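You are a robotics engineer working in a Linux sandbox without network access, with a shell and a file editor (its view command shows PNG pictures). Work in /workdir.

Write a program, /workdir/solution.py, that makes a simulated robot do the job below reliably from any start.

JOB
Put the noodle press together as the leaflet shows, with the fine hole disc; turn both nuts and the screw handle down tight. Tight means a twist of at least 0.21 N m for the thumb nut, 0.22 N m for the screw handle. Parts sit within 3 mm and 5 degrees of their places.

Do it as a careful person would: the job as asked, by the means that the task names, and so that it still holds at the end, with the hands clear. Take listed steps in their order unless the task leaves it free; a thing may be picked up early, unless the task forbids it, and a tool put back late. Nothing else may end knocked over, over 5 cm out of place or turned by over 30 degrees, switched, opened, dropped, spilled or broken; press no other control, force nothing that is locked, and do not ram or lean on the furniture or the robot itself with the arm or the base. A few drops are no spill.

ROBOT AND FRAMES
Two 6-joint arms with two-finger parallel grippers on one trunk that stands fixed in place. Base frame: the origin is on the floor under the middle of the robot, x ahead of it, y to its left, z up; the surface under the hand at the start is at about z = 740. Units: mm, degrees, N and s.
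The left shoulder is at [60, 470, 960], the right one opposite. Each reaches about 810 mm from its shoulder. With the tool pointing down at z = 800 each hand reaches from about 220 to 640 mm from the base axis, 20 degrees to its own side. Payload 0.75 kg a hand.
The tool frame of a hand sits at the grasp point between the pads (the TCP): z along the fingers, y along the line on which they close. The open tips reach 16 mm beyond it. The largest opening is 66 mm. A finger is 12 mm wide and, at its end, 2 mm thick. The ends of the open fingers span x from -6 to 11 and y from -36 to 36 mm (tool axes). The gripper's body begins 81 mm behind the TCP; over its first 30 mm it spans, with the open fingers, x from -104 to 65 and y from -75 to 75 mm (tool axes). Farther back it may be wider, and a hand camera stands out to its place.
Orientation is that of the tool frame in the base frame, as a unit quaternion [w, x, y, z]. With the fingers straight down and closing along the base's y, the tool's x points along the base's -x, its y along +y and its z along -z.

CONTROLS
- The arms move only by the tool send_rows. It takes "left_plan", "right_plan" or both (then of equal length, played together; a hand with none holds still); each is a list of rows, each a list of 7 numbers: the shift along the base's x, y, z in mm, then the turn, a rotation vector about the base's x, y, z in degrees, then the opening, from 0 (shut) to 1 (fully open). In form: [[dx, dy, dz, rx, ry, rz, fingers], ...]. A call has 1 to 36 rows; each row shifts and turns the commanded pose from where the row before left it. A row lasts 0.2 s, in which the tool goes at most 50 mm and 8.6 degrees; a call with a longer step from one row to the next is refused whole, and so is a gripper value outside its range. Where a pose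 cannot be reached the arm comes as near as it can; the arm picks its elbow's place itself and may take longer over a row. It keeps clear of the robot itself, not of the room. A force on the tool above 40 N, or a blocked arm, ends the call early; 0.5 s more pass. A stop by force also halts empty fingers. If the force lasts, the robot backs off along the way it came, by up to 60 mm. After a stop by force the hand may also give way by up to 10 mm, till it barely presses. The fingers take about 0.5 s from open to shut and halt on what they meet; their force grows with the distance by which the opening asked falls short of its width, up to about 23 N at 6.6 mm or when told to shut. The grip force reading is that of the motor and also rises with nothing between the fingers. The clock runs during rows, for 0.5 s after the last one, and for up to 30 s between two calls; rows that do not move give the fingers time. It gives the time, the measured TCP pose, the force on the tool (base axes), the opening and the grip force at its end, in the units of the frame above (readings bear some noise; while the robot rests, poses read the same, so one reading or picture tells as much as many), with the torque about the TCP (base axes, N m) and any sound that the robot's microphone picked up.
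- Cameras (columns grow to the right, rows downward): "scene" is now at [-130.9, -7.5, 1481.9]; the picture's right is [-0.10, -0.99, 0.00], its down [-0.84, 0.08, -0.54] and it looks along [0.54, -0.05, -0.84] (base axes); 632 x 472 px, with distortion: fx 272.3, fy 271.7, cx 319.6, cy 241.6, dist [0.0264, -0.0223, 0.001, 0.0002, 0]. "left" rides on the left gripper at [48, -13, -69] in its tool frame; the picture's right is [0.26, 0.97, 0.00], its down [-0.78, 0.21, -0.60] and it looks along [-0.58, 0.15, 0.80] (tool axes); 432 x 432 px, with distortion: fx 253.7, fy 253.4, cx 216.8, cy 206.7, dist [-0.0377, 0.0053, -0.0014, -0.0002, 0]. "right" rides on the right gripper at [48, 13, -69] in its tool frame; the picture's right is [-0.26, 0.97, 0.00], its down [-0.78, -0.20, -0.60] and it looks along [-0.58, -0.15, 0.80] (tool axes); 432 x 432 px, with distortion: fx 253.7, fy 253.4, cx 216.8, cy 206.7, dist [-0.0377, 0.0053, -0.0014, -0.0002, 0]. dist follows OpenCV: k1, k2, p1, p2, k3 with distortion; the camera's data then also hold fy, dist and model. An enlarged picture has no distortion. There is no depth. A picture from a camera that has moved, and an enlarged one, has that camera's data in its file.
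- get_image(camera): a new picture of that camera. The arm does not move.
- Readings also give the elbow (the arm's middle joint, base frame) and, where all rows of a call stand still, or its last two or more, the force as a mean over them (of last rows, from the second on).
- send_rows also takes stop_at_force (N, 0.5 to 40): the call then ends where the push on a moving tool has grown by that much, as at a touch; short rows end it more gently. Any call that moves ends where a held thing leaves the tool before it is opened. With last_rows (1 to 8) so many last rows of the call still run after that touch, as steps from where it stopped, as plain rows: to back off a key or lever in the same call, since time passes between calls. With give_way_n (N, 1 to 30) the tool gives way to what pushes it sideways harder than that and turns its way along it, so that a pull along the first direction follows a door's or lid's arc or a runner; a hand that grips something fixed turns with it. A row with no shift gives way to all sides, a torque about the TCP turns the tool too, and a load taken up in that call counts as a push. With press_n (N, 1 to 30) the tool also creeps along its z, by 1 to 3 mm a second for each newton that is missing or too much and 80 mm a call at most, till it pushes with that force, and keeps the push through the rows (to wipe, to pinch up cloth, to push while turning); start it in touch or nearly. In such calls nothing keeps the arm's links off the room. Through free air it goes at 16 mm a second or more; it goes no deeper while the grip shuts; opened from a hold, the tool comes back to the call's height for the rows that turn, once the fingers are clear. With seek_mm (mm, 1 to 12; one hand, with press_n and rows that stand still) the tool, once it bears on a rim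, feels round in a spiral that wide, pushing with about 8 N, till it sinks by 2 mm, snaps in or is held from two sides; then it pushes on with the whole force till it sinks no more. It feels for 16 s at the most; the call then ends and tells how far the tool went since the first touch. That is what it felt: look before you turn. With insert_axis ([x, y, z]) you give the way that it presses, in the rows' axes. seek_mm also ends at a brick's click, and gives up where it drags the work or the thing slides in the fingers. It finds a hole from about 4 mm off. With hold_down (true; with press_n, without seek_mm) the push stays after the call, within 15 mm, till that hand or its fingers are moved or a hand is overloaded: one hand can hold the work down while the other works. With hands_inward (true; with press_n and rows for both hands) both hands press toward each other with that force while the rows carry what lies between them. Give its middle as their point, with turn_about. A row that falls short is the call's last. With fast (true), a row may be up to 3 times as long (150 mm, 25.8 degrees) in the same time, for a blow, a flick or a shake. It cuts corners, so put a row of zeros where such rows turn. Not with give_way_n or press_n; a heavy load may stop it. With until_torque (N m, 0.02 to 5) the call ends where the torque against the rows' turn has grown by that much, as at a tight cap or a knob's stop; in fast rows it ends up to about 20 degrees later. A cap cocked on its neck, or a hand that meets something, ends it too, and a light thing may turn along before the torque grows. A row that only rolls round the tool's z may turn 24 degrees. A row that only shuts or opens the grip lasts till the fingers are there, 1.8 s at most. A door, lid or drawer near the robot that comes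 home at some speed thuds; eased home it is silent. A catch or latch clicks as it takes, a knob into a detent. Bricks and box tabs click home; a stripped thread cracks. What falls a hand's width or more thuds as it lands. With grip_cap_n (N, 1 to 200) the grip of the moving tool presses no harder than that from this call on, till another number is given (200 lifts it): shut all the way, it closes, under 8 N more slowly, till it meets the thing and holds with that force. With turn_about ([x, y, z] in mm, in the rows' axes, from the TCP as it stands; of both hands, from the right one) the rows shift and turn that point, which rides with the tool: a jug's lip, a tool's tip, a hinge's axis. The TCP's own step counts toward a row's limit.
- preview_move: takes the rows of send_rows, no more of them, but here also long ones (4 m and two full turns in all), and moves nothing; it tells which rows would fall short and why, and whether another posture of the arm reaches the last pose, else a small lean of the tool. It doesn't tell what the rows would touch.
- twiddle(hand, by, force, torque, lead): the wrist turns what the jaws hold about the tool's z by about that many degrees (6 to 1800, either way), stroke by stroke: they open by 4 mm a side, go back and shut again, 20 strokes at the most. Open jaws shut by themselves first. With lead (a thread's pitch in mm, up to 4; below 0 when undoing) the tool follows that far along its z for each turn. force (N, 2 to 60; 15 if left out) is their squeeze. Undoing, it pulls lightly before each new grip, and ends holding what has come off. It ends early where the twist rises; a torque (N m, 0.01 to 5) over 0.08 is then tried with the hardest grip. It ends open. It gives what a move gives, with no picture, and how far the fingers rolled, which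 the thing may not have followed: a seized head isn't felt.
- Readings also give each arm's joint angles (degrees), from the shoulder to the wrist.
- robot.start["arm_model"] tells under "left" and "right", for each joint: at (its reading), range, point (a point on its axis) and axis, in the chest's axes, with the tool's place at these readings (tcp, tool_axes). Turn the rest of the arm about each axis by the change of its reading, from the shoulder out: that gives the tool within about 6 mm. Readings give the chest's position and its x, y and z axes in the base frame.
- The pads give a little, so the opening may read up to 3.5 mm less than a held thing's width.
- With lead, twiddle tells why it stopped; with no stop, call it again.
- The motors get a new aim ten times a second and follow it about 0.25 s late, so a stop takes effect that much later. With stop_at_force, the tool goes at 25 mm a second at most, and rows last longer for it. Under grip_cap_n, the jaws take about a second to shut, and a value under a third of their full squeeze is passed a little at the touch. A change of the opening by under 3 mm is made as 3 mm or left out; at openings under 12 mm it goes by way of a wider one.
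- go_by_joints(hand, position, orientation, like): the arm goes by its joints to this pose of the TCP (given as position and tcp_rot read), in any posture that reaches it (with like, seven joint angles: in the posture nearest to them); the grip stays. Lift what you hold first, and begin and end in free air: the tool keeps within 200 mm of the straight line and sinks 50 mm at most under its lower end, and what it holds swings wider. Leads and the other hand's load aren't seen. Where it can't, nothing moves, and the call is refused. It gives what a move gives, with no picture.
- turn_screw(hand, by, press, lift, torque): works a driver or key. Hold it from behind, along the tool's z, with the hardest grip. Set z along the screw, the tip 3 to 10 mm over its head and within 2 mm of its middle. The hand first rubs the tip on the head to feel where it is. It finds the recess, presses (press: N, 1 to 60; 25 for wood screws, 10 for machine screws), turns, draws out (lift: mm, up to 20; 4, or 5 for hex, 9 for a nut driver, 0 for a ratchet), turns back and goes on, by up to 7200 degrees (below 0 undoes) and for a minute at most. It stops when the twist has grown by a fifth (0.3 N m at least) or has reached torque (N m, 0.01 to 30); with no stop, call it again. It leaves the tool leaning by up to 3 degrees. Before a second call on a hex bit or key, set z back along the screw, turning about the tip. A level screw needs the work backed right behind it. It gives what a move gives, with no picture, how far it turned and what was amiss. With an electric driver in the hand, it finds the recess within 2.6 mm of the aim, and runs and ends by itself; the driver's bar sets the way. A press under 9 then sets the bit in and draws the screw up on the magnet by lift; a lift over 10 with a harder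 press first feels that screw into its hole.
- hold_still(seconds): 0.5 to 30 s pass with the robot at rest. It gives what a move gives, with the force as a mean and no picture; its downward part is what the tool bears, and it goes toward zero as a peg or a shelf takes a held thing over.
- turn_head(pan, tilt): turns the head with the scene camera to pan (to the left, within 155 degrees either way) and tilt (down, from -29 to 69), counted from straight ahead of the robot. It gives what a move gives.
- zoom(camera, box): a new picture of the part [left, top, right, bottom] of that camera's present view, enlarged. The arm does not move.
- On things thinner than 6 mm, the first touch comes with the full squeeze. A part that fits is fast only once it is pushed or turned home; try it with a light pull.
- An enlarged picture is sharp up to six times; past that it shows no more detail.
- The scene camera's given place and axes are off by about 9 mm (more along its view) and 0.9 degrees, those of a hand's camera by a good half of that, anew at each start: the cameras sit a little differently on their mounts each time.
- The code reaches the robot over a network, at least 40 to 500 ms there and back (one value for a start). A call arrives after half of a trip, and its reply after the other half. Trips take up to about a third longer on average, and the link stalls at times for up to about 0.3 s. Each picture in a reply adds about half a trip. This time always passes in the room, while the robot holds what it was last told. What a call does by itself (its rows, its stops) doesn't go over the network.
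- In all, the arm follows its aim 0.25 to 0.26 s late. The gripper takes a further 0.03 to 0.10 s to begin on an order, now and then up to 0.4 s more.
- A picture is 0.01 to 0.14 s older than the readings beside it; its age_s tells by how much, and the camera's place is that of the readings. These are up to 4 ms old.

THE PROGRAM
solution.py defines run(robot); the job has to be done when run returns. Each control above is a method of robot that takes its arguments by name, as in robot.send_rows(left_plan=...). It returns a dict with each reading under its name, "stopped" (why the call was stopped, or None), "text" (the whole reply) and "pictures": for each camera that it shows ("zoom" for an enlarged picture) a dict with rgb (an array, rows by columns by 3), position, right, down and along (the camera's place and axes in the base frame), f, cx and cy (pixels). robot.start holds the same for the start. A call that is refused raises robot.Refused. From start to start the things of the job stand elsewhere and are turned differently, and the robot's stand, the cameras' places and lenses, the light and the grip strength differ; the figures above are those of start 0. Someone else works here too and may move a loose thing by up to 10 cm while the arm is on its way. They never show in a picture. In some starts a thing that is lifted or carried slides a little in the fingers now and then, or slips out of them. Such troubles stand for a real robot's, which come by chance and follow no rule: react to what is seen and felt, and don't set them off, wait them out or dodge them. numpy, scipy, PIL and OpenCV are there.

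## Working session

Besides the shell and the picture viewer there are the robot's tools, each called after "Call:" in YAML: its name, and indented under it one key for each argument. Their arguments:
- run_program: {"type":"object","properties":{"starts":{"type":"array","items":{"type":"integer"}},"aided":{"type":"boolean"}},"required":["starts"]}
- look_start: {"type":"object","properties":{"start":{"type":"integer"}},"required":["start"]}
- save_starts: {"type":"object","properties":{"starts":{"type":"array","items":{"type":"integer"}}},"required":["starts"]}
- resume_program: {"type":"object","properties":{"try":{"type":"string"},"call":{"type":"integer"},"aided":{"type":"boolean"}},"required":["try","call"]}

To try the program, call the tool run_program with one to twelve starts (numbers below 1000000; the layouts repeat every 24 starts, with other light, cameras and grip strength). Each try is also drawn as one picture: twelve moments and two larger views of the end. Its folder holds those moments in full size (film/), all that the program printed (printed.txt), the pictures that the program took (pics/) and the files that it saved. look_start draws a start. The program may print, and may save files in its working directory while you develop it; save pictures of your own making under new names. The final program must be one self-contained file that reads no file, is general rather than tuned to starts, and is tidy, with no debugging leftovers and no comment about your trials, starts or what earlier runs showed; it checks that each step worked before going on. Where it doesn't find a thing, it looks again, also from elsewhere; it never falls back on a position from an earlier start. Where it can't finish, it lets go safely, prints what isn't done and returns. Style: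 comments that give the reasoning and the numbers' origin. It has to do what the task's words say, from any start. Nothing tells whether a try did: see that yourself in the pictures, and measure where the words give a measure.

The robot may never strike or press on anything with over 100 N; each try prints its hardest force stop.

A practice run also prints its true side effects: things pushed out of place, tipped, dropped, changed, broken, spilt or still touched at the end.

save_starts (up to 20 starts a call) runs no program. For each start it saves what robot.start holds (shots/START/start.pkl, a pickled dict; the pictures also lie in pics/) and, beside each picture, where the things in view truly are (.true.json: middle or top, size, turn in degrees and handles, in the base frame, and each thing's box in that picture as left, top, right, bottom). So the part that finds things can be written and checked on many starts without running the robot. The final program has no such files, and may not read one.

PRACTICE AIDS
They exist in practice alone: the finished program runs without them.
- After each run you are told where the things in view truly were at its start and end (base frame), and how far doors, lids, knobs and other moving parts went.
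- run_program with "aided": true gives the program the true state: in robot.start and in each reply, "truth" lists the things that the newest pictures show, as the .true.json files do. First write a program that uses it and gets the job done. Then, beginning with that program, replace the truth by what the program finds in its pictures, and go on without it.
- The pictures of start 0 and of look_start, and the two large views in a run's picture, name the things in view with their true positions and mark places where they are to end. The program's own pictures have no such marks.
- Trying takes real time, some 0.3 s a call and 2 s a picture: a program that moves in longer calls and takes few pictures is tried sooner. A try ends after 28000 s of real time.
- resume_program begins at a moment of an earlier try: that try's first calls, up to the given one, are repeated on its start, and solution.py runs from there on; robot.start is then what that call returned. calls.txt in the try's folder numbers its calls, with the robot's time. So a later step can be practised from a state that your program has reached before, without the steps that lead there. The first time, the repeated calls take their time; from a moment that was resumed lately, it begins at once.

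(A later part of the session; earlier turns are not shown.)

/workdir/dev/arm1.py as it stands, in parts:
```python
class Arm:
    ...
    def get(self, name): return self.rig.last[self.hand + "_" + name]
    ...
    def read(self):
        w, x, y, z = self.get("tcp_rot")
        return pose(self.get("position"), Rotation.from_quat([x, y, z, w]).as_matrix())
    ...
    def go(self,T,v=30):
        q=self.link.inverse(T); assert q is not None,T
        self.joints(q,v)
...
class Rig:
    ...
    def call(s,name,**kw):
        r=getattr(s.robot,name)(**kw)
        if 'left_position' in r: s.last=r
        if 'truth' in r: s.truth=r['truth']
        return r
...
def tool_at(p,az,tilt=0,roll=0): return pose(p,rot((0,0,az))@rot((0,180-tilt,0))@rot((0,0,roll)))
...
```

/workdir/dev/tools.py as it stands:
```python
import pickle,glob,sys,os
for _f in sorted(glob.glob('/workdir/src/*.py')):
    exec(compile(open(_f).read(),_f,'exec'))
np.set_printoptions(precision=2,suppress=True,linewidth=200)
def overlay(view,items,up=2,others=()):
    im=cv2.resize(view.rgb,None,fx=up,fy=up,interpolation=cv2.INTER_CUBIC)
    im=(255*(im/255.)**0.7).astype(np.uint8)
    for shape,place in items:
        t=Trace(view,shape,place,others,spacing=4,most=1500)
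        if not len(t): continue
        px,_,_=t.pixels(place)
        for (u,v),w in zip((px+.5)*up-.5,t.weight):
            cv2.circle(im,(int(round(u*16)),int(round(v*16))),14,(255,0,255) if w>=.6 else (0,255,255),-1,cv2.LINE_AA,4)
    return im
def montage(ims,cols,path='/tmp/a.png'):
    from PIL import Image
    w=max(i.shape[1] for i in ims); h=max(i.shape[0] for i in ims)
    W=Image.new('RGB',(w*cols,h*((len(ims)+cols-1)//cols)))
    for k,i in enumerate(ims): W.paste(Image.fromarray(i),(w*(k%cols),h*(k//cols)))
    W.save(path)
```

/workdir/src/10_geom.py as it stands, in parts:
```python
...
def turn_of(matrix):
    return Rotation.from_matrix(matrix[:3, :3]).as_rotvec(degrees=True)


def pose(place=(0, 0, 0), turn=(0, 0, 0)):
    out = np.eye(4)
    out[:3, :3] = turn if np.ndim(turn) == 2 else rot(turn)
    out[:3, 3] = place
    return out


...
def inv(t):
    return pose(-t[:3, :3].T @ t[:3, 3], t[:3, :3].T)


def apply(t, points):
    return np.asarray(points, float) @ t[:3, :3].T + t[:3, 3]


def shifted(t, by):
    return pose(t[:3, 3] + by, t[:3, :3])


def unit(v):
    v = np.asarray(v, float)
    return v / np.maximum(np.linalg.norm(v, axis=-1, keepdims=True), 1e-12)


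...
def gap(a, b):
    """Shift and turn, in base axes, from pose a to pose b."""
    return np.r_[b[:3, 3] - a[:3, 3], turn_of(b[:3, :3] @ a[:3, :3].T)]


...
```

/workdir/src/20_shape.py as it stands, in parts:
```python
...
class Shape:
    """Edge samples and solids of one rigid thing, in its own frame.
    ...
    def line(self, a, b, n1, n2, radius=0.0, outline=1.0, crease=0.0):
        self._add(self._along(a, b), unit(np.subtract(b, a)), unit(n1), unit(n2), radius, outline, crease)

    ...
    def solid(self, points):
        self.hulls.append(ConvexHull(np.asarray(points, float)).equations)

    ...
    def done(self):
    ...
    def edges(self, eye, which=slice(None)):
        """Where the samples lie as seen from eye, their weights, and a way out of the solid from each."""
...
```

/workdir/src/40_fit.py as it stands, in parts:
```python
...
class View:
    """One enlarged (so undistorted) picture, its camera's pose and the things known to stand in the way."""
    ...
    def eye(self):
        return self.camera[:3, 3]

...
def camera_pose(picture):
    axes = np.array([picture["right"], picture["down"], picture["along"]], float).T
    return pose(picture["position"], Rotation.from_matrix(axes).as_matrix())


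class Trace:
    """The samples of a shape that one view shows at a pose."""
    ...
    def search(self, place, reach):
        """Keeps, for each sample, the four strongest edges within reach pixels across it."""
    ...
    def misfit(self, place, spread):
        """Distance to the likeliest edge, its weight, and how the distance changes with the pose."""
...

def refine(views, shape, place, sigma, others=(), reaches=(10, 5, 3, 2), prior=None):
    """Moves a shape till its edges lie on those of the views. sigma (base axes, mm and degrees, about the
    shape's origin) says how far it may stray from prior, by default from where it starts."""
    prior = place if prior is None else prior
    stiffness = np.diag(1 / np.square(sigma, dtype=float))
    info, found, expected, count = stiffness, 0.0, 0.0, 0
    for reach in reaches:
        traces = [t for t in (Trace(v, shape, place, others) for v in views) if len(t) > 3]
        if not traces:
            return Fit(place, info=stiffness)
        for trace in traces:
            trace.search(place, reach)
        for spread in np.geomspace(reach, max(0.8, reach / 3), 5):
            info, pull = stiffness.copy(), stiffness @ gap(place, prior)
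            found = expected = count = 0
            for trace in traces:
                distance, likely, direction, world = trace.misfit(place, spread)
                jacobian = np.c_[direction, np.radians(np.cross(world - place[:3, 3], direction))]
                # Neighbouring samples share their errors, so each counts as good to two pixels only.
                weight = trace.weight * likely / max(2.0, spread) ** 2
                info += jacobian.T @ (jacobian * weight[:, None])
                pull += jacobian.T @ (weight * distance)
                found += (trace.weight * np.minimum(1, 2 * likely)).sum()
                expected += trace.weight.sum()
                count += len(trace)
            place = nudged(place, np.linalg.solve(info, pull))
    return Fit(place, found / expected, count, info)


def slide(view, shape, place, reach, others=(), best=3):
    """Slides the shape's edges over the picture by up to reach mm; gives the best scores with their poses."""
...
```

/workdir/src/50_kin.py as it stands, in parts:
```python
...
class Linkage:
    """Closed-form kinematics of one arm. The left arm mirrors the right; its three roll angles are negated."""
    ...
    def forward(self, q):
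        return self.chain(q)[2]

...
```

```bash
cd /workdir && python3 -c "
import pickle,numpy as np
np.set_printoptions(precision=2,suppress=True,linewidth=200)
o=pickle.load(open('runs/009_start0/id.pkl','rb'))
q0=o[0][2]; print(q0)
for tag,t,qc,q,raw,f in o: print(tag[:3],'%5.1f'%t,'%.1f'%(qc-q0)[1],q-q0,np.round(f,0))
"
```

```text
[20.72  8.5  94.62 -0.   76.89  0.72]
arr   1.8 0.0 [-0.02 -0.52 -0.2   0.51  0.3  -0.14] [1. 0. 3.]
arr   2.8 0.0 [-0.09 -0.5  -0.1   0.56  0.18 -0.22] [1. 0. 3.]
arr   3.9 0.0 [-0.13 -0.42 -0.11  0.63  0.2  -0.27] [-0.  0.  3.]
arr   5.5 0.0 [-0.16 -0.44  0.01  0.63  0.16 -0.3 ] [-0.  1.  3.]
arr   7.0 0.0 [-0.16 -0.45  0.05  0.63  0.08 -0.24] [-1.  0.  2.]
arr   9.6 0.0 [-0.16 -0.4   0.08  0.64  0.1  -0.24] [-1.  1.  2.]
arr  14.2 0.0 [-0.22 -0.37  0.16  0.64  0.04 -0.26] [-1. -0.  1.]
arr  22.8 0.0 [-0.21 -0.2   0.16  0.6   0.04 -0.29] [-2. -1.  0.]
arr  38.3 0.0 [-0.23 -0.12  0.2   0.66  0.03 -0.26] [-1. -0.  0.]
arr  68.9 0.0 [-0.33  0.02  0.19  0.73  0.   -0.32] [0. 0. 1.]
sta  69.7 0.2 [-0.27 -0.02  0.22  0.73  0.16 -0.25] [-5. -3. -2.]
sta  70.5 0.4 [-0.22  0.01  0.18  0.85  0.23 -0.27] [-5. -3. -1.]
sta  71.2 0.6 [-0.03  0.07  0.13  0.85  0.22 -0.13] [-5. -3. -2.]
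sta  72.0 0.8 [-0.01  0.36 -0.18  1.16  0.63  0.28] [-7. -4. -2.]
sta  72.8 1.0 [ 0.19  0.36 -0.18  1.16  0.69  0.43] [-7. -3. -2.]
sta  73.6 1.2 [ 0.25  0.68 -0.52  1.42  1.11  0.45] [-7. -4. -2.]
sta  74.4 1.4 [ 0.37  0.76 -0.74  1.47  1.14  1.01] [-6. -4. -2.]
sta  75.1 1.6 [ 0.4   1.16 -1.03  1.8   1.65  1.01] [-7. -3. -1.]
sta  75.9 1.8 [ 0.57  1.19 -1.11  1.8   1.65  1.18] [-5. -3. -1.]
sta  76.7 2.0 [ 0.69  1.75 -1.67  2.12  2.09  1.7 ] [-7. -3. -2.]
sta  77.5 2.2 [ 0.75  1.78 -1.67  2.61  2.07  1.71] [-5. -2. -1.]
sta  78.3 2.4 [ 0.79  1.78 -1.75  2.61  2.09  1.76] [-4. -3. -0.]
sta  79.0 2.2 [ 0.79  1.85 -1.76  2.61  2.09  1.7 ] [-4. -3. -0.]
sta  79.8 2.0 [ 0.79  1.86 -1.78  2.61  2.1   1.76] [-4. -1. -1.]
sta  80.6 1.8 [ 0.78  1.86 -1.79  2.6   2.    1.75] [3. 1. 2.]
sta  81.4 1.6 [ 0.7   1.86 -1.76  2.32  1.94  1.31] [ 0. -0. -1.]
sta  82.2 1.4 [ 0.58  1.86 -1.39  2.2   1.48  1.19] [4. 3. 1.]
sta  83.0 1.2 [ 0.38  1.87 -1.28  2.09  1.38  0.64] [6. 3. 1.]
sta  83.7 1.0 [ 0.29  1.85 -1.16  1.99  1.4   0.61] [4. 2. 0.]
sta  84.5 0.8 [ 0.2   1.87 -0.92  1.59  1.01  0.56] [7. 3. 0.]
sta  85.3 0.6 [ 0.1   1.78 -0.78  1.25  0.89  0.01] [7. 4. 2.]
sta  86.1 0.4 [ 0.07  1.78 -0.75  1.25  0.86 -0.02] [8. 4. 1.]
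sta  87.0 0.2 [-0.12  1.7  -0.41  0.7   0.43 -0.21] [8. 4. 1.]
sta  87.8 0.0 [-0.33  1.57 -0.39  0.74  0.42 -0.38] [7. 4. 0.]
sta  88.6 -0.2 [-0.34  1.12 -0.01  0.71  0.12 -0.82] [8. 4. 1.]
sta  89.4 -0.4 [-0.51  1.    0.19  0.71  0.04 -0.99] [7. 3. 0.]
sta  90.2 -0.6 [-0.55  0.85  0.21  0.19 -0.   -1.02] [8. 3. 0.]
sta  91.0 -0.8 [-0.61  0.39  0.8  -0.01 -0.59 -1.49] [ 5.  2. -1.]
sta  91.8 -1.0 [-0.81  0.37  0.83 -0.23 -0.53 -1.66] [ 7.  3. -0.]
sta  92.8 -1.2 [-0.89  0.19  0.95 -0.74 -0.81 -1.73] [8. 3. 1.]
sta  92.8 -1.2 [-0.89  0.19  0.95 -0.74 -0.81 -1.73] [8. 3. 1.]
sta  93.9 -1.2 [-0.89  0.18  1.01 -0.74 -0.81 -1.74] [7. 3. 0.]
sta  95.5 -1.2 [-0.92  0.16  1.03 -0.68 -0.82 -1.78] [ 5.  3. -0.]
sta  98.0 -1.2 [-0.93  0.09  1.03 -0.68 -0.8  -1.79] [ 5.  2. -0.]
sta 102.6 -1.2 [-0.97 -0.02  1.1  -0.63 -0.87 -1.84] [ 4.  2. -1.]
sta 111.2 -1.2 [-0.96 -0.16  1.15 -0.65 -0.95 -1.82] [ 4.  2. -0.]
sta 126.8 -1.2 [-0.95 -0.42  1.16 -0.62 -0.96 -1.82] [ 2.  1. -0.]
ste 127.5 1.8 [ 0.44  1.19 -1.18  2.01  1.74  1.08] [-7. -2. -2.]
ste 128.6 1.8 [ 0.48  1.36 -1.39  2.09  1.94  1.17] [-7. -3. -1.]
ste 129.7 1.8 [ 0.49  1.38 -1.43  2.09  2.01  1.18] [-5. -2. -1.]
ste 131.2 1.8 [ 0.48  1.35 -1.45  2.13  1.94  1.15] [-6. -3. -1.]
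ste 133.8 1.8 [ 0.54  1.39 -1.56  2.13  1.96  1.17] [-4. -2. -2.]
ste 138.4 1.8 [ 0.56  1.47 -1.59  2.13  1.97  1.19] [-3. -1. -0.]
ste 147.0 1.8 [ 0.62  1.58 -1.71  2.09  2.09  1.21] [-3. -1.  0.]
ste 162.5 1.8 [ 0.64  1.68 -1.77  2.21  2.1   1.16] [-2. -1.  0.]
ste 163.3 -1.2 [-0.83  0.3   0.79 -0.18 -0.55 -1.7 ] [8. 4. 0.]
ste 164.4 -1.2 [-0.85  0.16  0.93 -0.3  -0.65 -1.74] [8. 4. 0.]
ste 165.4 -1.2 [-0.9   0.1   1.   -0.3  -0.65 -1.75] [ 8.  4. -0.]
ste 167.0 -1.2 [-0.91  0.08  1.01 -0.3  -0.7  -1.76] [6. 3. 1.]
ste 169.6 -1.2 [-0.92  0.01  1.08 -0.3  -0.69 -1.77] [ 6.  2. -0.]
ste 174.2 -1.2 [-0.93 -0.11  1.13 -0.31 -0.73 -1.78] [ 4.  2. -0.]
ste 182.7 -1.2 [-1.01 -0.23  1.19 -0.37 -0.78 -1.8 ] [ 3.  1. -0.]
ste 198.3 -1.2 [-1.03 -0.49  1.22 -0.38 -0.81 -1.81] [ 3.  1. -1.]
```

```bash
cd /workdir && cat > /tmp/v.py <<'E'
exec(open('/workdir/dev/tools.py').read())
st=pickle.load(open('shots/0/start.pkl','rb')); L=Linkage(st,'right')
o=pickle.load(open('runs/009_start0/id.pkl','rb'))
o=[e for e in o if e[0]=='stair'][:31]
for a,b in zip(o,o[1:]):
    print(gap(L.forward(a[2]),L.forward(b[2])),gap(L.forward(a[3]),L.forward(b[3])))
E
python3 /tmp/v.py; sed -n 14,17p runs/009_start0/calls.txt | cut -c1-400
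```

```text
[-0.2   1.39 -0.36  0.11  0.26 -0.14] [-0.28  0.68  0.05  0.09  0.08  0.04]
[-0.21  1.39 -0.36  0.11  0.26 -0.14] [-0.21  1.38 -0.14 -0.    0.    0.06]
[-0.21  1.39 -0.36  0.11  0.26 -0.14] [-0.33  1.15 -0.46  0.14  0.49 -0.46]
[-0.22  1.39 -0.35  0.11  0.26 -0.14] [-0.66  1.18  0.05 -0.02  0.05  0.05]
[-0.22  1.39 -0.35  0.1   0.26 -0.14] [-0.25  1.31 -0.46  0.09  0.47 -0.02]
[-0.23  1.39 -0.35  0.1   0.26 -0.14] [ 0.52  1.23  0.57  0.06 -0.08 -0.45]
[-0.23  1.39 -0.35  0.1   0.26 -0.14] [-0.74  1.17 -1.2   0.09  0.69 -0.03]
[-0.24  1.39 -0.35  0.1   0.26 -0.14] [-0.09  1.27  0.2   0.01 -0.04  0.  ]
[-0.24  1.39 -0.35  0.1   0.26 -0.14] [ 0.46  2.23 -1.03  0.11  0.54 -0.46]
[-0.25  1.39 -0.35  0.1   0.26 -0.14] [-0.69  1.97 -0.12  0.44  0.18 -0.07]
[-0.25  1.39 -0.35  0.1   0.26 -0.14] [ 0.17  0.39  0.35  0.02 -0.05 -0.  ]
[ 0.25 -1.39  0.35 -0.1  -0.26  0.14] [ 0.06  0.06 -0.4  -0.02  0.05  0.07]
[ 0.25 -1.39  0.35 -0.1  -0.26  0.14] [ 0.05 -0.    0.05 -0.   -0.   -0.07]
[ 0.24 -1.39  0.35 -0.1  -0.26  0.14] [ 0.41  0.01  0.04  0.03 -0.1  -0.  ]
[ 0.24 -1.39  0.35 -0.1  -0.26  0.14] [ 0.62 -1.4  -0.22 -0.22 -0.14  0.42]
[ 0.23 -1.39  0.35 -0.1  -0.26  0.14] [ 0.38 -1.21 -1.93 -0.07 -0.13  0.  ]
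[ 0.23 -1.39  0.35 -0.1  -0.26  0.14] [ 0.47 -1.68 -0.61 -0.09 -0.04  0.38]
[ 0.22 -1.39  0.35 -0.1  -0.26  0.14] [-0.23 -1.12 -0.45 -0.13  0.08 -0.04]
[ 0.22 -1.39  0.35 -0.11 -0.26  0.14] [ 0.91 -1.77 -1.44 -0.31 -0.26  0.04]
[ 0.21 -1.39  0.36 -0.11 -0.26  0.14] [ 0.44 -1.83 -0.12 -0.26 -0.19  0.53]
[ 0.21 -1.39  0.36 -0.11 -0.26  0.14] [ 0.   -0.2  -0.15  0.   -0.   -0.  ]
[ 0.2  -1.39  0.36 -0.11 -0.26  0.14] [ 1.02 -3.09 -1.19 -0.44 -0.35  0.13]
[ 0.2  -1.39  0.36 -0.11 -0.26  0.15] [ 0.39 -1.25  0.75  0.09 -0.09 -0.05]
[ 0.19 -1.39  0.36 -0.11 -0.26  0.15] [-0.75 -0.47  1.17  0.11 -0.36  0.43]
[ 0.19 -1.39  0.36 -0.11 -0.26  0.15] [-0.25 -1.35 -0.16  0.   -0.   -0.  ]
[ 0.19 -1.39  0.36 -0.11 -0.25  0.15] [ 0.73 -1.85  0.94 -0.4  -0.34  0.12]
[ 0.18 -1.39  0.36 -0.12 -0.25  0.15] [-0.43 -1.34  0.2  -0.02 -0.5   0.46]
[ 0.18 -1.39  0.37 -0.12 -0.25  0.15] [ 0.39 -2.07  0.   -0.22 -0.01  0.03]
[ 0.17 -1.39  0.37 -0.12 -0.25  0.15] [ 1.1  -2.03  0.59 -0.35 -0.48  0.12]
[0. 0. 0. 0. 0. 0.] [0. 0. 0. 0. 0. 0.]
14 72.0 s send_rows
15 72.8 s send_rows
16 73.6 s send_rows
17 74.4 s send_rows
```

```bash
cd /workdir && cat > /tmp/exp.py <<'E'
def run(robot):
    rig=Rig(robot); a=Arm(rig,'right'); out=[]
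    a.go(tool_at((480,-470,980),0))
    def step(d,n=1):
        rig.call('send_rows',right_plan=[[*map(float,d),1.0]]*n)
    for name,d,n in (('y',[0,.2,0,0,0,0],22),('x',[.2,0,0,0,0,0],22),('z',[0,0,.2,0,0,0],22),('rz',[0,0,0,0,0,.08],22),('ry',[0,0,0,0,.08,0],22),('rx',[0,0,0,.08,0,0],22)):
        d=np.array(d); step(d*30,4); step(d*0,10); T0=a.read; k=int(np.argmax(d)); s=[]; qs=[]
        for i in range(n):
            step(d,1); s.append(gap(T0,a.read)[k]); qs.append(a.get('joint angles'))
        print(name,np.round(np.diff([0]+s),2))
        if name in('y','rz'): print(np.array(qs).T[[0,6]])
E
cat src/*.py dev/arm1.py /tmp/exp.py > solution.py
```

```text
(no output)
```

Call:
run_program:
  starts: [0]
  aided: true

```text
start 0: the program ran to its end; ended at 130 s after 145 calls; force stops 0; side effects: none; picture: runs/010_start0/film.png
truly, at the start (base frame, mm): press frame middle [466.0, -44.0, 850.0], turned -123.0 degrees; catch dish middle [427.0, 390.0, 748.0], turned -143.0 degrees; fine hole disc middle [300.0, 240.0, 753.0], turned -90.0 degrees; press barrel middle [298.0, 62.0, 770.0], turned 52.0 degrees; press piston middle [324.0, -210.0, 777.0], turned 111.0 degrees; cross bar middle [456.0, -425.0, 751.0], turned -172.0 degrees; thumb nut middle [421.0, -228.0, 748.0], turned 3.0 degrees; thumb nut middle [317.0, -88.0, 748.0], turned -164.0 degrees; screw handle middle [289.0, -315.0, 752.0], turned 161.0 degrees; star disc middle [300.0, 140.0, 753.0], turned -90.0 degrees
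truly, at the end (base frame, mm): press frame middle [466.0, -44.0, 850.0], turned -123.0 degrees; catch dish middle [427.0, 390.0, 748.0], turned -143.0 degrees; fine hole disc middle [300.0, 240.0, 753.0], turned -90.0 degrees; press barrel middle [298.0, 62.0, 770.0], turned 52.0 degrees; press piston middle [324.0, -210.0, 777.0], turned 111.0 degrees; cross bar middle [456.0, -425.0, 751.0], turned -172.0 degrees; thumb nut middle [421.0, -228.0, 748.0], turned 3.0 degrees; thumb nut middle [317.0, -88.0, 748.0], turned -164.0 degrees; screw handle middle [289.0, -315.0, 752.0], turned 161.0 degrees; star disc middle [300.0, 140.0, 753.0], turned -90.0 degrees
y [-0.1  0.2  0.1  1.2  0.1  0.1  0.   0.4  0.   0.1  0.4  0.   0.2  0.4  0.5  0.   0.1  0.1  0.2  0.   0.1  0.1]
[[2.8 2.8 2.8 3.  3.  3.  3.  3.1 3.1 3.1 3.1 3.1 3.1 3.2 3.2 3.3 3.3 3.3 3.3 3.3 3.3 3.3]
 [2.5 2.5 2.5 2.7 2.7 2.7 2.7 2.7 2.7 2.7 2.8 2.8 2.8 2.9 2.9 2.9 2.9 2.9 3.  3.  3.  3. ]]
x [0.3 0.1 0.1 0.1 0.2 0.2 0.1 0.2 0.2 0.  0.2 0.1 1.2 0.1 0.2 0.1 0.1 0.2 0.2 0.1 0.2 0.2]
z [0.1 0.1 0.1 0.1 0.1 0.4 0.4 0.1 0.6 0.1 0.2 0.1 0.1 0.3 0.1 0.1 0.1 0.1 0.  0.1 0.  0.1]
rz [0.   0.   0.   0.24 0.   0.   0.   0.23 0.   0.   0.   0.23 0.   0.46 0.   0.   0.   0.47 0.   0.   0.   0.  ]
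[[ 3.4  3.4  3.4  3.4  3.4  3.4  3.4  3.4  3.4  3.4  3.4  3.4  3.4  3.4  3.4  3.4  3.4  3.4  3.4  3.4  3.4  3.4]
 [-6.2 -6.2 -6.2 -6.4 -6.4 -6.4 -6.4 -6.6 -6.7 -6.7 -6.7 -6.9 -6.9 -7.4 -7.4 -7.4 -7.4 -7.8 -7.8 -7.8 -7.8 -7.8]]
ry [ 0.    0.34  0.    0.11  0.    0.    0.13  0.11  0.    0.    0.33  0.    0.02  0.36 -0.01  0.    0.23  0.    0.   -0.1   0.33  0.  ]
rx [-0.01  0.   -0.    0.55 -0.1   0.14  0.1   0.   -0.13  0.11  0.    0.    0.57  0.    0.    0.13 -0.02  0.14  0.   -0.01  0.    0.  ]
```

```bash
cd /workdir && cat runs/010_start0/printed.txt
```

```text
y [-0.1  0.2  0.1  1.2  0.1  0.1  0.   0.4  0.   0.1  0.4  0.   0.2  0.4  0.5  0.   0.1  0.1  0.2  0.   0.1  0.1]
[[2.8 2.8 2.8 3.  3.  3.  3.  3.1 3.1 3.1 3.1 3.1 3.1 3.2 3.2 3.3 3.3 3.3 3.3 3.3 3.3 3.3]
 [2.5 2.5 2.5 2.7 2.7 2.7 2.7 2.7 2.7 2.7 2.8 2.8 2.8 2.9 2.9 2.9 2.9 2.9 3.  3.  3.  3. ]]
x [0.3 0.1 0.1 0.1 0.2 0.2 0.1 0.2 0.2 0.  0.2 0.1 1.2 0.1 0.2 0.1 0.1 0.2 0.2 0.1 0.2 0.2]
z [0.1 0.1 0.1 0.1 0.1 0.4 0.4 0.1 0.6 0.1 0.2 0.1 0.1 0.3 0.1 0.1 0.1 0.1 0.  0.1 0.  0.1]
rz [0.   0.   0.   0.24 0.   0.   0.   0.23 0.   0.   0.   0.23 0.   0.46 0.   0.   0.   0.47 0.   0.   0.   0.  ]
[[ 3.4  3.4  3.4  3.4  3.4  3.4  3.4  3.4  3.4  3.4  3.4  3.4  3.4  3.4  3.4  3.4  3.4  3.4  3.4  3.4  3.4  3.4]
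 [-6.2 -6.2 -6.2 -6.4 -6.4 -6.4 -6.4 -6.6 -6.7 -6.7 -6.7 -6.9 -6.9 -7.4 -7.4 -7.4 -7.4 -7.8 -7.8 -7.8 -7.8 -7.8]]
ry [ 0.    0.34  0.    0.11  0.    0.    0.13  0.11  0.    0.    0.33  0.    0.02  0.36 -0.01  0.    0.23  0.    0.   -0.1   0.33  0.  ]
rx [-0.01  0.   -0.    0.55 -0.1   0.14  0.1   0.   -0.13  0.11  0.    0.    0.57  0.    0.    0.13 -0.02  0.14  0.   -0.01  0.    0.  ]
```

```bash
cd /workdir
cat > dev/fing.py <<'E'
exec(open('/workdir/dev/tools.py').read())
def jaws(p,w):
    s=Shape(.7)
    for k in(-1,1):
        def inner(x,z): return np.array([x,k*(w/2+p['y0']+p['lean']*(16-z)/50),z])
        def outer(x,z): return np.array([x,k*(w/2+p['y0']+p['t0']+p['t1']*(16-z)/50),z])
        zt=p['zt']
        a0,a1=inner(p['xp'],zt),inner(p['xp']+p['dp']*.9,zt-45)
        b0,b1=inner(p['xm'],zt),inner(p['xm']+p['dm']*1.1,zt-55)
        c0,c1=outer(p['xo'],zt),outer(p['xo']+p['do']*.7,zt-35)
        d0=outer(p['xm'],zt)
        nin=np.array([0,-k,-.1]); nout=np.array([0,k,.35]); npx=np.array([1,0,.2]); nmx=np.array([-1,0,.35]); nz=np.array([0,0,1.])
        s.line(a0,a1,nin,npx,0,1,0); s.line(b0,b1,nin,nmx,0,1,0); s.line(c0,c1,nout,npx,0,1,0)
        s.line(a0,b0,nin,nz,0,1,0); s.line(a0,c0,npx,nz,0,1,0)
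        s.solid([a0,a1,b0,b1,c0,c1,d0])
    return s.done()
def load():
    out=[]
    for st in range(12):
        L=pickle.load(open(f'/workdir/runs/008_start{st}/log.pkl','rb'))
        for h in('left','right'):
            S=[]
            for e in L:
                if e['cam']!=h: continue
                r=e['r']; w,x,y,z=r[h+'_tcp_rot']; T=pose(r[h+'_position'],Rotation.from_quat([x,y,z,w]).as_matrix())
                S.append((View(e['pic'],inv(T)@camera_pose(e['pic'])),r[h+'_opening']))
            out.append((st,h,S))
    return out
p=dict(y0=0,lean=4.5,t0=2,t1=19,zt=16,xp=6,dp=10,xm=-6,dm=-17,xo=6,do=10)
if __name__=='__main__':
    D=load()
    for st,h,S in D[:8]: print(st,h,S[0][0].camera[:3,3],turn_of(S[0][0].camera),S[0][0].f,[w for v,w in S])
    ims=[overlay(v,[(jaws(p,w),np.eye(4))],1) for st,h,S in (D[1],D[3],D[4]) for v,w in (S[0],S[2],S[5])]
    montage(ims,3)
E
python3 dev/fing.py
```

```text
0 left [ 47.75 -13.03 -69.33] [-31.13 -23.9   72.57] 297.4 [65.9, 65.9, 33.1, 33.1, 10.1, 10.1]
0 right [ 47.47  12.35 -69.96] [-25.65 -33.2  100.8 ] 297.4 [65.9, 65.9, 33.1, 33.1, 10.1, 10.1]
1 left [ 47.8  -12.48 -69.71] [-31.27 -23.98  72.41] 297.4 [66.0, 66.0, 33.0, 33.0, 10.0, 10.0]
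1 right [ 48.15  12.61 -69.97] [-25.82 -33.4  100.71] 297.4 [66.0, 66.0, 33.0, 33.0, 10.0, 10.0]
2 left [ 47.51 -12.41 -69.63] [-31.07 -23.92  72.45] 297.4 [66.1, 66.1, 33.0, 33.0, 10.1, 10.1]
2 right [ 47.82  12.85 -69.7 ] [-25.63 -33.29 100.83] 297.4 [66.1, 66.1, 33.0, 33.0, 10.1, 10.1]
3 left [ 47.99 -12.94 -69.38] [-31.13 -23.89  72.47] 297.4 [65.9, 65.9, 33.0, 33.0, 9.9, 9.9]
3 right [ 47.57  12.57 -69.86] [-25.64 -33.27 100.88] 297.4 [65.9, 65.9, 33.0, 33.0, 9.9, 9.9]
```

View /tmp/a.png

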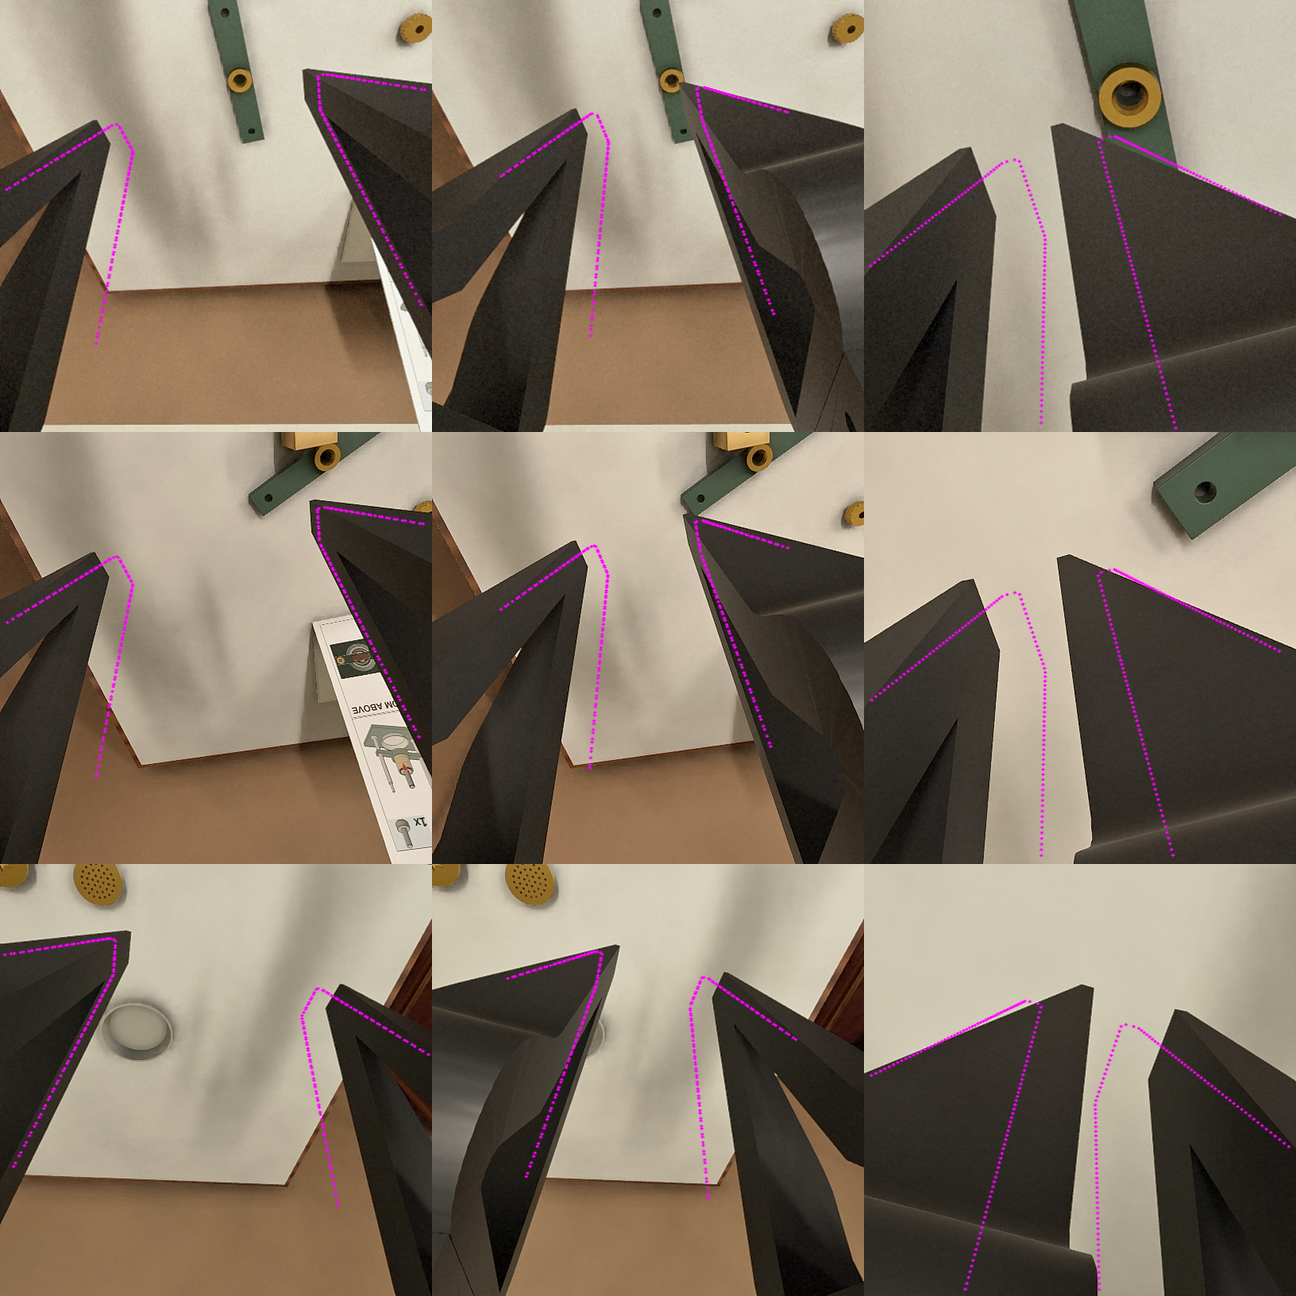

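```bash
cd /workdir && python3 - <<'E'
import re
s=open('src/40_fit.py').read()
s=s.replace('''def refine(views, shape, place, sigma, others=(), reaches=(10, 5, 3, 2), prior=None):
    """Moves a shape till its edges lie on those of the views. sigma (base axes, mm and degrees, about the
    shape's origin) says how far it may stray from prior, by default from where it starts."""
    prior = place if prior is None else prior
''','''def refine(views, shape, place, sigma, others=(), reaches=(10, 5, 3, 2), prior=None):
    """Moves a shape (or one for each view) till its edges lie on those of the views. sigma (mm and degrees,
    about the shape's origin) says how far it may stray from prior, by default from where it starts."""
    prior = place if prior is None else prior
    shapes = shape if isinstance(shape, list) else [shape] * len(views)
''')
s=s.replace("(Trace(v, shape, place, others) for v in views)","(Trace(v, s, place, others) for v, s in zip(views, shapes))")
open('src/40_fit.py','w').write(s)
E
cat > dev/fing2.py <<'E'
__name__='x'
exec(open('/workdir/dev/fing.py').read())
D=load(); obs=[]
for st,h,S in D:
    P=pose((0,-5 if h=='right' else 5,0))
    f=refine([v for v,w in S],[jaws(p,w) for v,w in S],P,[4,4,4,.7,.7,.7],reaches=(25,16,10))
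    obs.append([S,f.place,f.score,P])
keys=[k for k in p if k not in('zt','xm')]
for reach in (16,12,10,8,6,5,4,3,3,2,2):
    H=np.eye(len(keys))/4; g=np.zeros(len(keys))
    cache={}
    def J(w,k=None):
        if (w,k) not in cache: cache[w,k]=jaws(p if k is None else {**p,k:p[k]+.001},w)
        return cache[w,k]
    for o in obs:
        S=o[0]; f=refine([v for v,w in S],[J(w) for v,w in S],o[1],[5,5,5,3,3,3],reaches=(reach,),prior=o[3]); o[1]=P=f.place; o[2]=f.score
        A=np.diag(1/np.square([5.,5,5,1,1,1])); B=np.zeros((6,len(keys))); ga=A@gap(P,o[3])
        for v,w in S:
            sh=J(w); t=Trace(v,sh,P)
            if len(t)<5: continue
            t.search(P,reach); dist,lk,dr,wd=t.misfit(P,max(.8,reach/3))
            Jx=np.c_[dr,np.radians(np.cross(wd-P[:3,3],dr))]; eye=apply(inv(P),v.eye)
            Jp=np.array([((J(w,k).edges(eye,t.which)[0]-t.points)@P[:3,:3].T*dr).sum(1)/.001 if len(J(w,k).point)==len(sh.point) else 0*dist for k in keys]).T
            W=t.weight*lk/2
            A+=Jx.T@(Jx*W[:,None]); B+=Jx.T@(Jp*W[:,None]); ga+=Jx.T@(W*dist)
            H+=Jp.T@(Jp*W[:,None]); g+=Jp.T@(W*dist)
        Ai=np.linalg.inv(A); H-=B.T@Ai@B; g-=B.T@Ai@ga
    d=np.linalg.solve(H,g)
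    for k,x in zip(keys,d): p[k]+=float(x)
print({k:round(v,2) for k,v in p.items()})
for (st,h,S),o in sorted(zip(D,obs),key=lambda a:a[0][1]):
    C=inv(o[1])@S[0][0].camera
    print(st,h,'%.2f'%o[2],C[:3,3],gap(S[0][0].camera,C))
ims=[overlay(v,[(jaws(p,w),obs[i][1])],1) for i in (1,4) for v,w in (D[i][2][0],D[i][2][2],D[i][2][5])]
montage(ims,3)
E
python3 dev/fing2.py
```

```text
{'y0': -0.07, 'lean': 5.27, 't0': 1.9, 't1': 21.99, 'zt': 16, 'xp': 4.16, 'dp': 9.18, 'xm': -6, 'dm': -19.22, 'xo': 3.81, 'do': 9.47}
0 left 0.44 [ 39.09 -16.56 -64.86] [-8.66 -3.53  4.47  0.38  0.79 -0.25]
1 left 0.75 [ 46.18 -14.06 -75.04] [-1.63 -1.58 -5.33 -0.39  1.26 -0.46]
2 left 0.92 [ 39.8  -17.52 -66.99] [-7.71 -5.11  2.64 -0.12  0.52 -0.01]
3 left 0.71 [ 45.89 -18.07 -69.79] [-2.1  -5.14 -0.42  0.26  0.28  0.25]
4 left 0.73 [ 41.47 -11.98 -64.25] [-6.13  0.47  5.35  0.32  1.22 -0.38]
5 left 0.88 [ 44.84 -12.2  -75.34] [-3.01  0.2  -5.79  0.42  1.41 -0.08]
6 left 0.17 [ 49.47 -25.7  -64.44] [  2.   -13.28   5.    -2.42  -3.61  -4.85]
7 left 0.77 [ 41.4  -14.28 -66.54] [-7.13 -1.78  2.84  0.17  0.83 -0.56]
8 left 0.44 [ 37.44 -15.34 -62.81] [-10.57  -2.19   6.45   0.31   0.16   0.37]
9 left 0.31 [ 45.64 -23.74 -79.86] [ -1.78 -11.61 -10.75  -1.19   1.41  -3.77]
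10 left 0.24 [ 46.88 -26.32 -72.39] [ -0.43 -13.78  -3.25  -4.25  -3.05  -2.19]
11 left 0.79 [ 40.22 -14.6  -62.23] [-7.5  -1.83  7.23  0.03  0.41  0.02]
0 right 0.80 [ 41.01  16.31 -68.04] [-6.46  3.96  1.91 -0.2   0.38 -0.69]
1 right 0.85 [ 39.54  16.37 -64.56] [-8.62  3.76  5.41  0.48  0.68 -0.44]
2 right 0.21 [ 50.34  29.8  -65.07] [ 2.52 16.96  4.63  7.3  -5.25  5.29]
3 right 0.82 [ 39.62  14.24 -62.18] [-7.95  1.68  7.68  0.7   1.07  0.76]
4 right 0.32 [ 38.91  21.28 -52.41] [-9.16  8.27 17.88  2.44  1.36  7.1 ]
5 right 0.28 [ 45.19  26.67 -72.22] [-2.92 14.   -2.31  3.35 -0.11  5.95]
6 right 0.79 [ 45.93  14.95 -72.28] [-1.37  2.16 -2.6   0.33  0.75  0.14]
7 right 0.32 [ 47.68  12.29 -77.11] [-0.75 -0.18 -7.28 -0.64  0.02 -3.89]
8 right 0.84 [ 38.4   13.4  -62.32] [-9.47  1.08  7.42  0.1   1.08 -0.27]
9 right 0.27 [ 50.78  25.8  -77.11] [ 2.79 12.48 -7.03  1.62 -0.17  3.27]
10 right 0.91 [ 39.29  12.43 -61.9 ] [-8.31 -0.47  8.22  0.12  0.58 -0.36]
11 right 0.84 [ 47.63  10.75 -67.82] [ 0.   -1.76  1.94 -0.26  0.89 -0.64]
```

```bash
cd /workdir && python3 - <<'E'
s=open('dev/fing.py').read()
s=s.replace("p=dict(y0=0,lean=4.5,t0=2,t1=19,zt=16,xp=6,dp=10,xm=-6,dm=-17,xo=6,do=10)","p=dict(y0=-.07,lean=5.27,t0=1.9,t1=22,zt=16,xp=8.4,dp=9.2,xm=-1.8,dm=-19.2,xo=8.0,do=9.5)")
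open('dev/fing.py','w').write(s)
s=open('dev/fing2.py').read()
a=s.index("    P=pose((0,-5"); b=s.index("keys=[")
s=s[:a]+'''    V=[v for v,w in S]; J=[jaws(p,w) for v,w in S]; best=None; P=np.eye(4)
    for dep in(-7,0,7):
        P0=pose(unit(V[4].eye)*dep)
        for sc,d in slide(V[4],J[4],P0,14,best=2):
            f=refine([V[4]],J[4],shifted(P0,d),[4,4,4,.5,.5,.5],reaches=(8,5),prior=P)
            f=refine(V[::2],J[::2],f.place,[4,4,4,.5,.5,.5],reaches=(12,8,4),prior=P)
            if best is None or f.score>best.score: best=f
    obs.append([S,best.place,best.score,P])
'''+s[b:]
s=s.replace("(16,12,10,8,6,5,4,3,3,2,2)","(8,6,5,4,3,3,2,2,2,2)")
open('dev/fing2.py','w').write(s)
E
python3 dev/fing2.py
```

```text
{'y0': -0.09, 'lean': 5.16, 't0': 1.9, 't1': 22.37, 'zt': 16, 'xp': 8.21, 'dp': 7.51, 'xm': -1.8, 'dm': -18.57, 'xo': 8.0, 'do': 9.58}
0 left 0.90 [ 42.68 -17.19 -70.58] [-5.08 -4.16 -1.24  0.29  0.39 -0.51]
1 left 0.73 [ 50.83 -14.02 -74.55] [ 3.02 -1.54 -4.85 -0.4   0.91 -0.45]
2 left 0.95 [ 44.44 -17.84 -66.63] [-3.07 -5.44  3.   -0.24  0.13 -0.19]
3 left 0.69 [ 50.54 -18.37 -69.3 ] [ 2.55 -5.43  0.08  0.15 -0.13  0.05]
4 left 0.69 [ 45.8  -11.55 -62.93] [-1.81  0.91  6.67  0.43  0.83 -0.19]
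5 left 0.89 [ 49.62 -12.19 -75.03] [ 1.78  0.21 -5.48  0.43  1.   -0.1 ]
6 left 0.87 [ 41.67  -9.91 -70.94] [-5.81  2.51 -1.5  -0.28 -0.26 -0.24]
7 left 0.75 [ 46.22 -13.98 -66.03] [-2.3  -1.47  3.36  0.28  0.33 -0.38]
8 left 0.80 [ 41.67 -15.89 -65.93] [-6.34 -2.74  3.32  0.25 -0.32 -0.08]
9 left 0.81 [ 45.92  -9.15 -67.4 ] [-1.49  2.98  1.71  0.05 -0.06  0.56]
10 left 0.80 [ 42.78 -11.23 -67.09] [-4.53  1.3   2.06  0.03 -0.07  0.35]
11 left 0.82 [ 45.05 -14.56 -61.91] [-2.67 -1.78  7.56  0.04 -0.08  0.04]
0 right 0.81 [ 45.71  16.47 -67.69] [-1.76  4.13  2.27 -0.12 -0.02 -0.61]
1 right 0.86 [ 44.24  16.56 -64.14] [-3.91  3.95  5.83  0.55  0.22 -0.3 ]
2 right 0.84 [ 48.12  11.17 -71.41] [ 0.31 -1.67 -1.7   0.28  0.12  0.05]
3 right 0.78 [ 44.42  14.07 -61.83] [-3.15  1.5   8.03  0.64  0.59  0.67]
4 right 0.80 [ 51.82   6.69 -69.99] [ 3.76 -6.31  0.3  -0.59  0.39 -0.87]
5 right 0.85 [ 49.09  11.39 -70.56] [ 0.97 -1.29 -0.66 -0.25  0.54 -0.04]
6 right 0.80 [ 50.9   14.71 -71.78] [ 3.59  1.93 -2.09  0.22  0.22  0.08]
7 right 0.82 [ 41.55   9.77 -61.68] [-6.88 -2.71  8.15  0.04  0.77 -0.34]
8 right 0.85 [ 43.17  13.22 -62.03] [-4.71  0.89  7.71  0.03  0.67 -0.37]
9 right 0.84 [ 42.94  10.17 -73.38] [-5.05 -3.15 -3.3  -0.26  0.58  0.7 ]
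10 right 0.88 [ 44.02  12.36 -61.55] [-3.57 -0.54  8.57  0.09  0.14 -0.37]
11 right 0.85 [ 52.41  10.75 -67.3 ] [ 4.79 -1.77  2.46 -0.26  0.42 -0.62]
```

```bash
cd /workdir
cat > /tmp/v.py <<'E'
exec(open('/workdir/dev/tools.py').read())
for r in ('006_start1','006_start7'):
    L=pickle.load(open(f'runs/{r}/log.pkl','rb'))
    print([(i,e['cam'][0],e['tag']) for i,e in enumerate(L) if e['cam']=='scene'])
import json
for s in range(12):
  for f in glob.glob(f'shots/{s}/pics/*.true.json'):
    d=json.load(open(f)); d=d if isinstance(d,list) else d.get('things',d)
    for t in d:
        if 'leaf' in t['name']: print(s,t)
E
python3 /tmp/v.py; ls pics
```

```text
[(0, 's', 'full'), (1, 's', 'press frame'), (2, 's', 'catch dish'), (3, 's', 'fine hole disc'), (4, 's', 'press barrel'), (5, 's', 'press piston'), (6, 's', 'cross bar'), (7, 's', 'thumb nut'), (8, 's', 'thumb nut'), (9, 's', 'screw handle')]
[(0, 's', 'full'), (1, 's', 'press frame'), (2, 's', 'catch dish'), (3, 's', 'fine hole disc'), (4, 's', 'press barrel'), (5, 's', 'press piston'), (6, 's', 'cross bar'), (7, 's', 'thumb nut'), (8, 's', 'thumb nut'), (9, 's', 'screw handle')]
3 {'name': 'noodle press leaflet', 'centre': [672.0, 79.0, 873.0], 'size': [420.0, 193.0, 265.0], 'yaw': -82.0, 'tilt': 0, 'foot_top_z': [740.0, 1005.0], 'box': [289, 119, 445, 233]}
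3 {'name': 'noodle press leaflet', 'centre': [672.0, 79.0, 873.0], 'size': [420.0, 193.0, 265.0], 'yaw': -82.0, 'tilt': 0, 'foot_top_z': [740.0, 1005.0], 'box': [280, 201, 421, 382]}
3 {'name': 'noodle press leaflet', 'centre': [672.0, 79.0, 873.0], 'size': [420.0, 193.0, 265.0], 'yaw': -82.0, 'tilt': 0, 'foot_top_z': [740.0, 1005.0], 'box': [-4, 219, 289, 437]}
4 {'name': 'noodle press leaflet', 'centre': [739.0, -91.0, 873.0], 'size': [420.0, 193.0, 265.0], 'yaw': -97.0, 'tilt': 0, 'foot_top_z': [740.0, 1005.0], 'box': [161, 80, 320, 198]}
4 {'name': 'noodle press leaflet', 'centre': [739.0, -91.0, 873.0], 'size': [420.0, 193.0, 265.0], 'yaw': -97.0, 'tilt': 0, 'foot_top_z': [740.0, 1005.0], 'box': [251, 190, 449, 437]}
4 {'name': 'noodle press leaflet', 'centre': [739.0, -91.0, 873.0], 'size': [420.0, 193.0, 265.0], 'yaw': -97.0, 'tilt': 0, 'foot_top_z': [740.0, 1005.0], 'box': [-15, 253, 197, 437]}
7 {'name': 'noodle press leaflet', 'centre': [723.0, -64.0, 873.0], 'size': [420.0, 193.0, 265.0], 'yaw': -92.0, 'tilt': 0, 'foot_top_z': [740.0, 1005.0], 'box': [212, 101, 361, 212]}
7 {'name': 'noodle press leaflet', 'centre': [723.0, -64.0, 873.0], 'size': [420.0, 193.0, 265.0], 'yaw': -92.0, 'tilt': 0, 'foot_top_z': [740.0, 1005.0], 'box': [282, 211, 449, 413]}
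7 {'name': 'noodle press leaflet', 'centre': [723.0, -64.0, 873.0], 'size': [420.0, 193.0, 265.0], 'yaw': -92.0, 'tilt': 0, 'foot_top_z': [740.0, 1005.0], 'box': [-15, 241, 229, 437]}
8 {'name': 'noodle press leaflet', 'centre': [729.0, -12.0, 873.0], 'size': [420.0, 193.0, 265.0], 'yaw': -98.0, 'tilt': 0, 'foot_top_z': [740.0, 1005.0], 'box': [288, 142, 425, 254]}
8 {'name': 'noodle press leaflet', 'centre': [729.0, -12.0, 873.0], 'size': [420.0, 193.0, 265.0], 'yaw': -98.0, 'tilt': 0, 'foot_top_z': [740.0, 1005.0], 'box': [249, 205, 430, 405]}
8 {'name': 'noodle press leaflet', 'centre': [729.0, -12.0, 873.0], 'size': [420.0, 193.0, 265.0], 'yaw': -98.0, 'tilt': 0, 'foot_top_z': [740.0, 1005.0], 'box': [-15, 241, 221, 437]}
```

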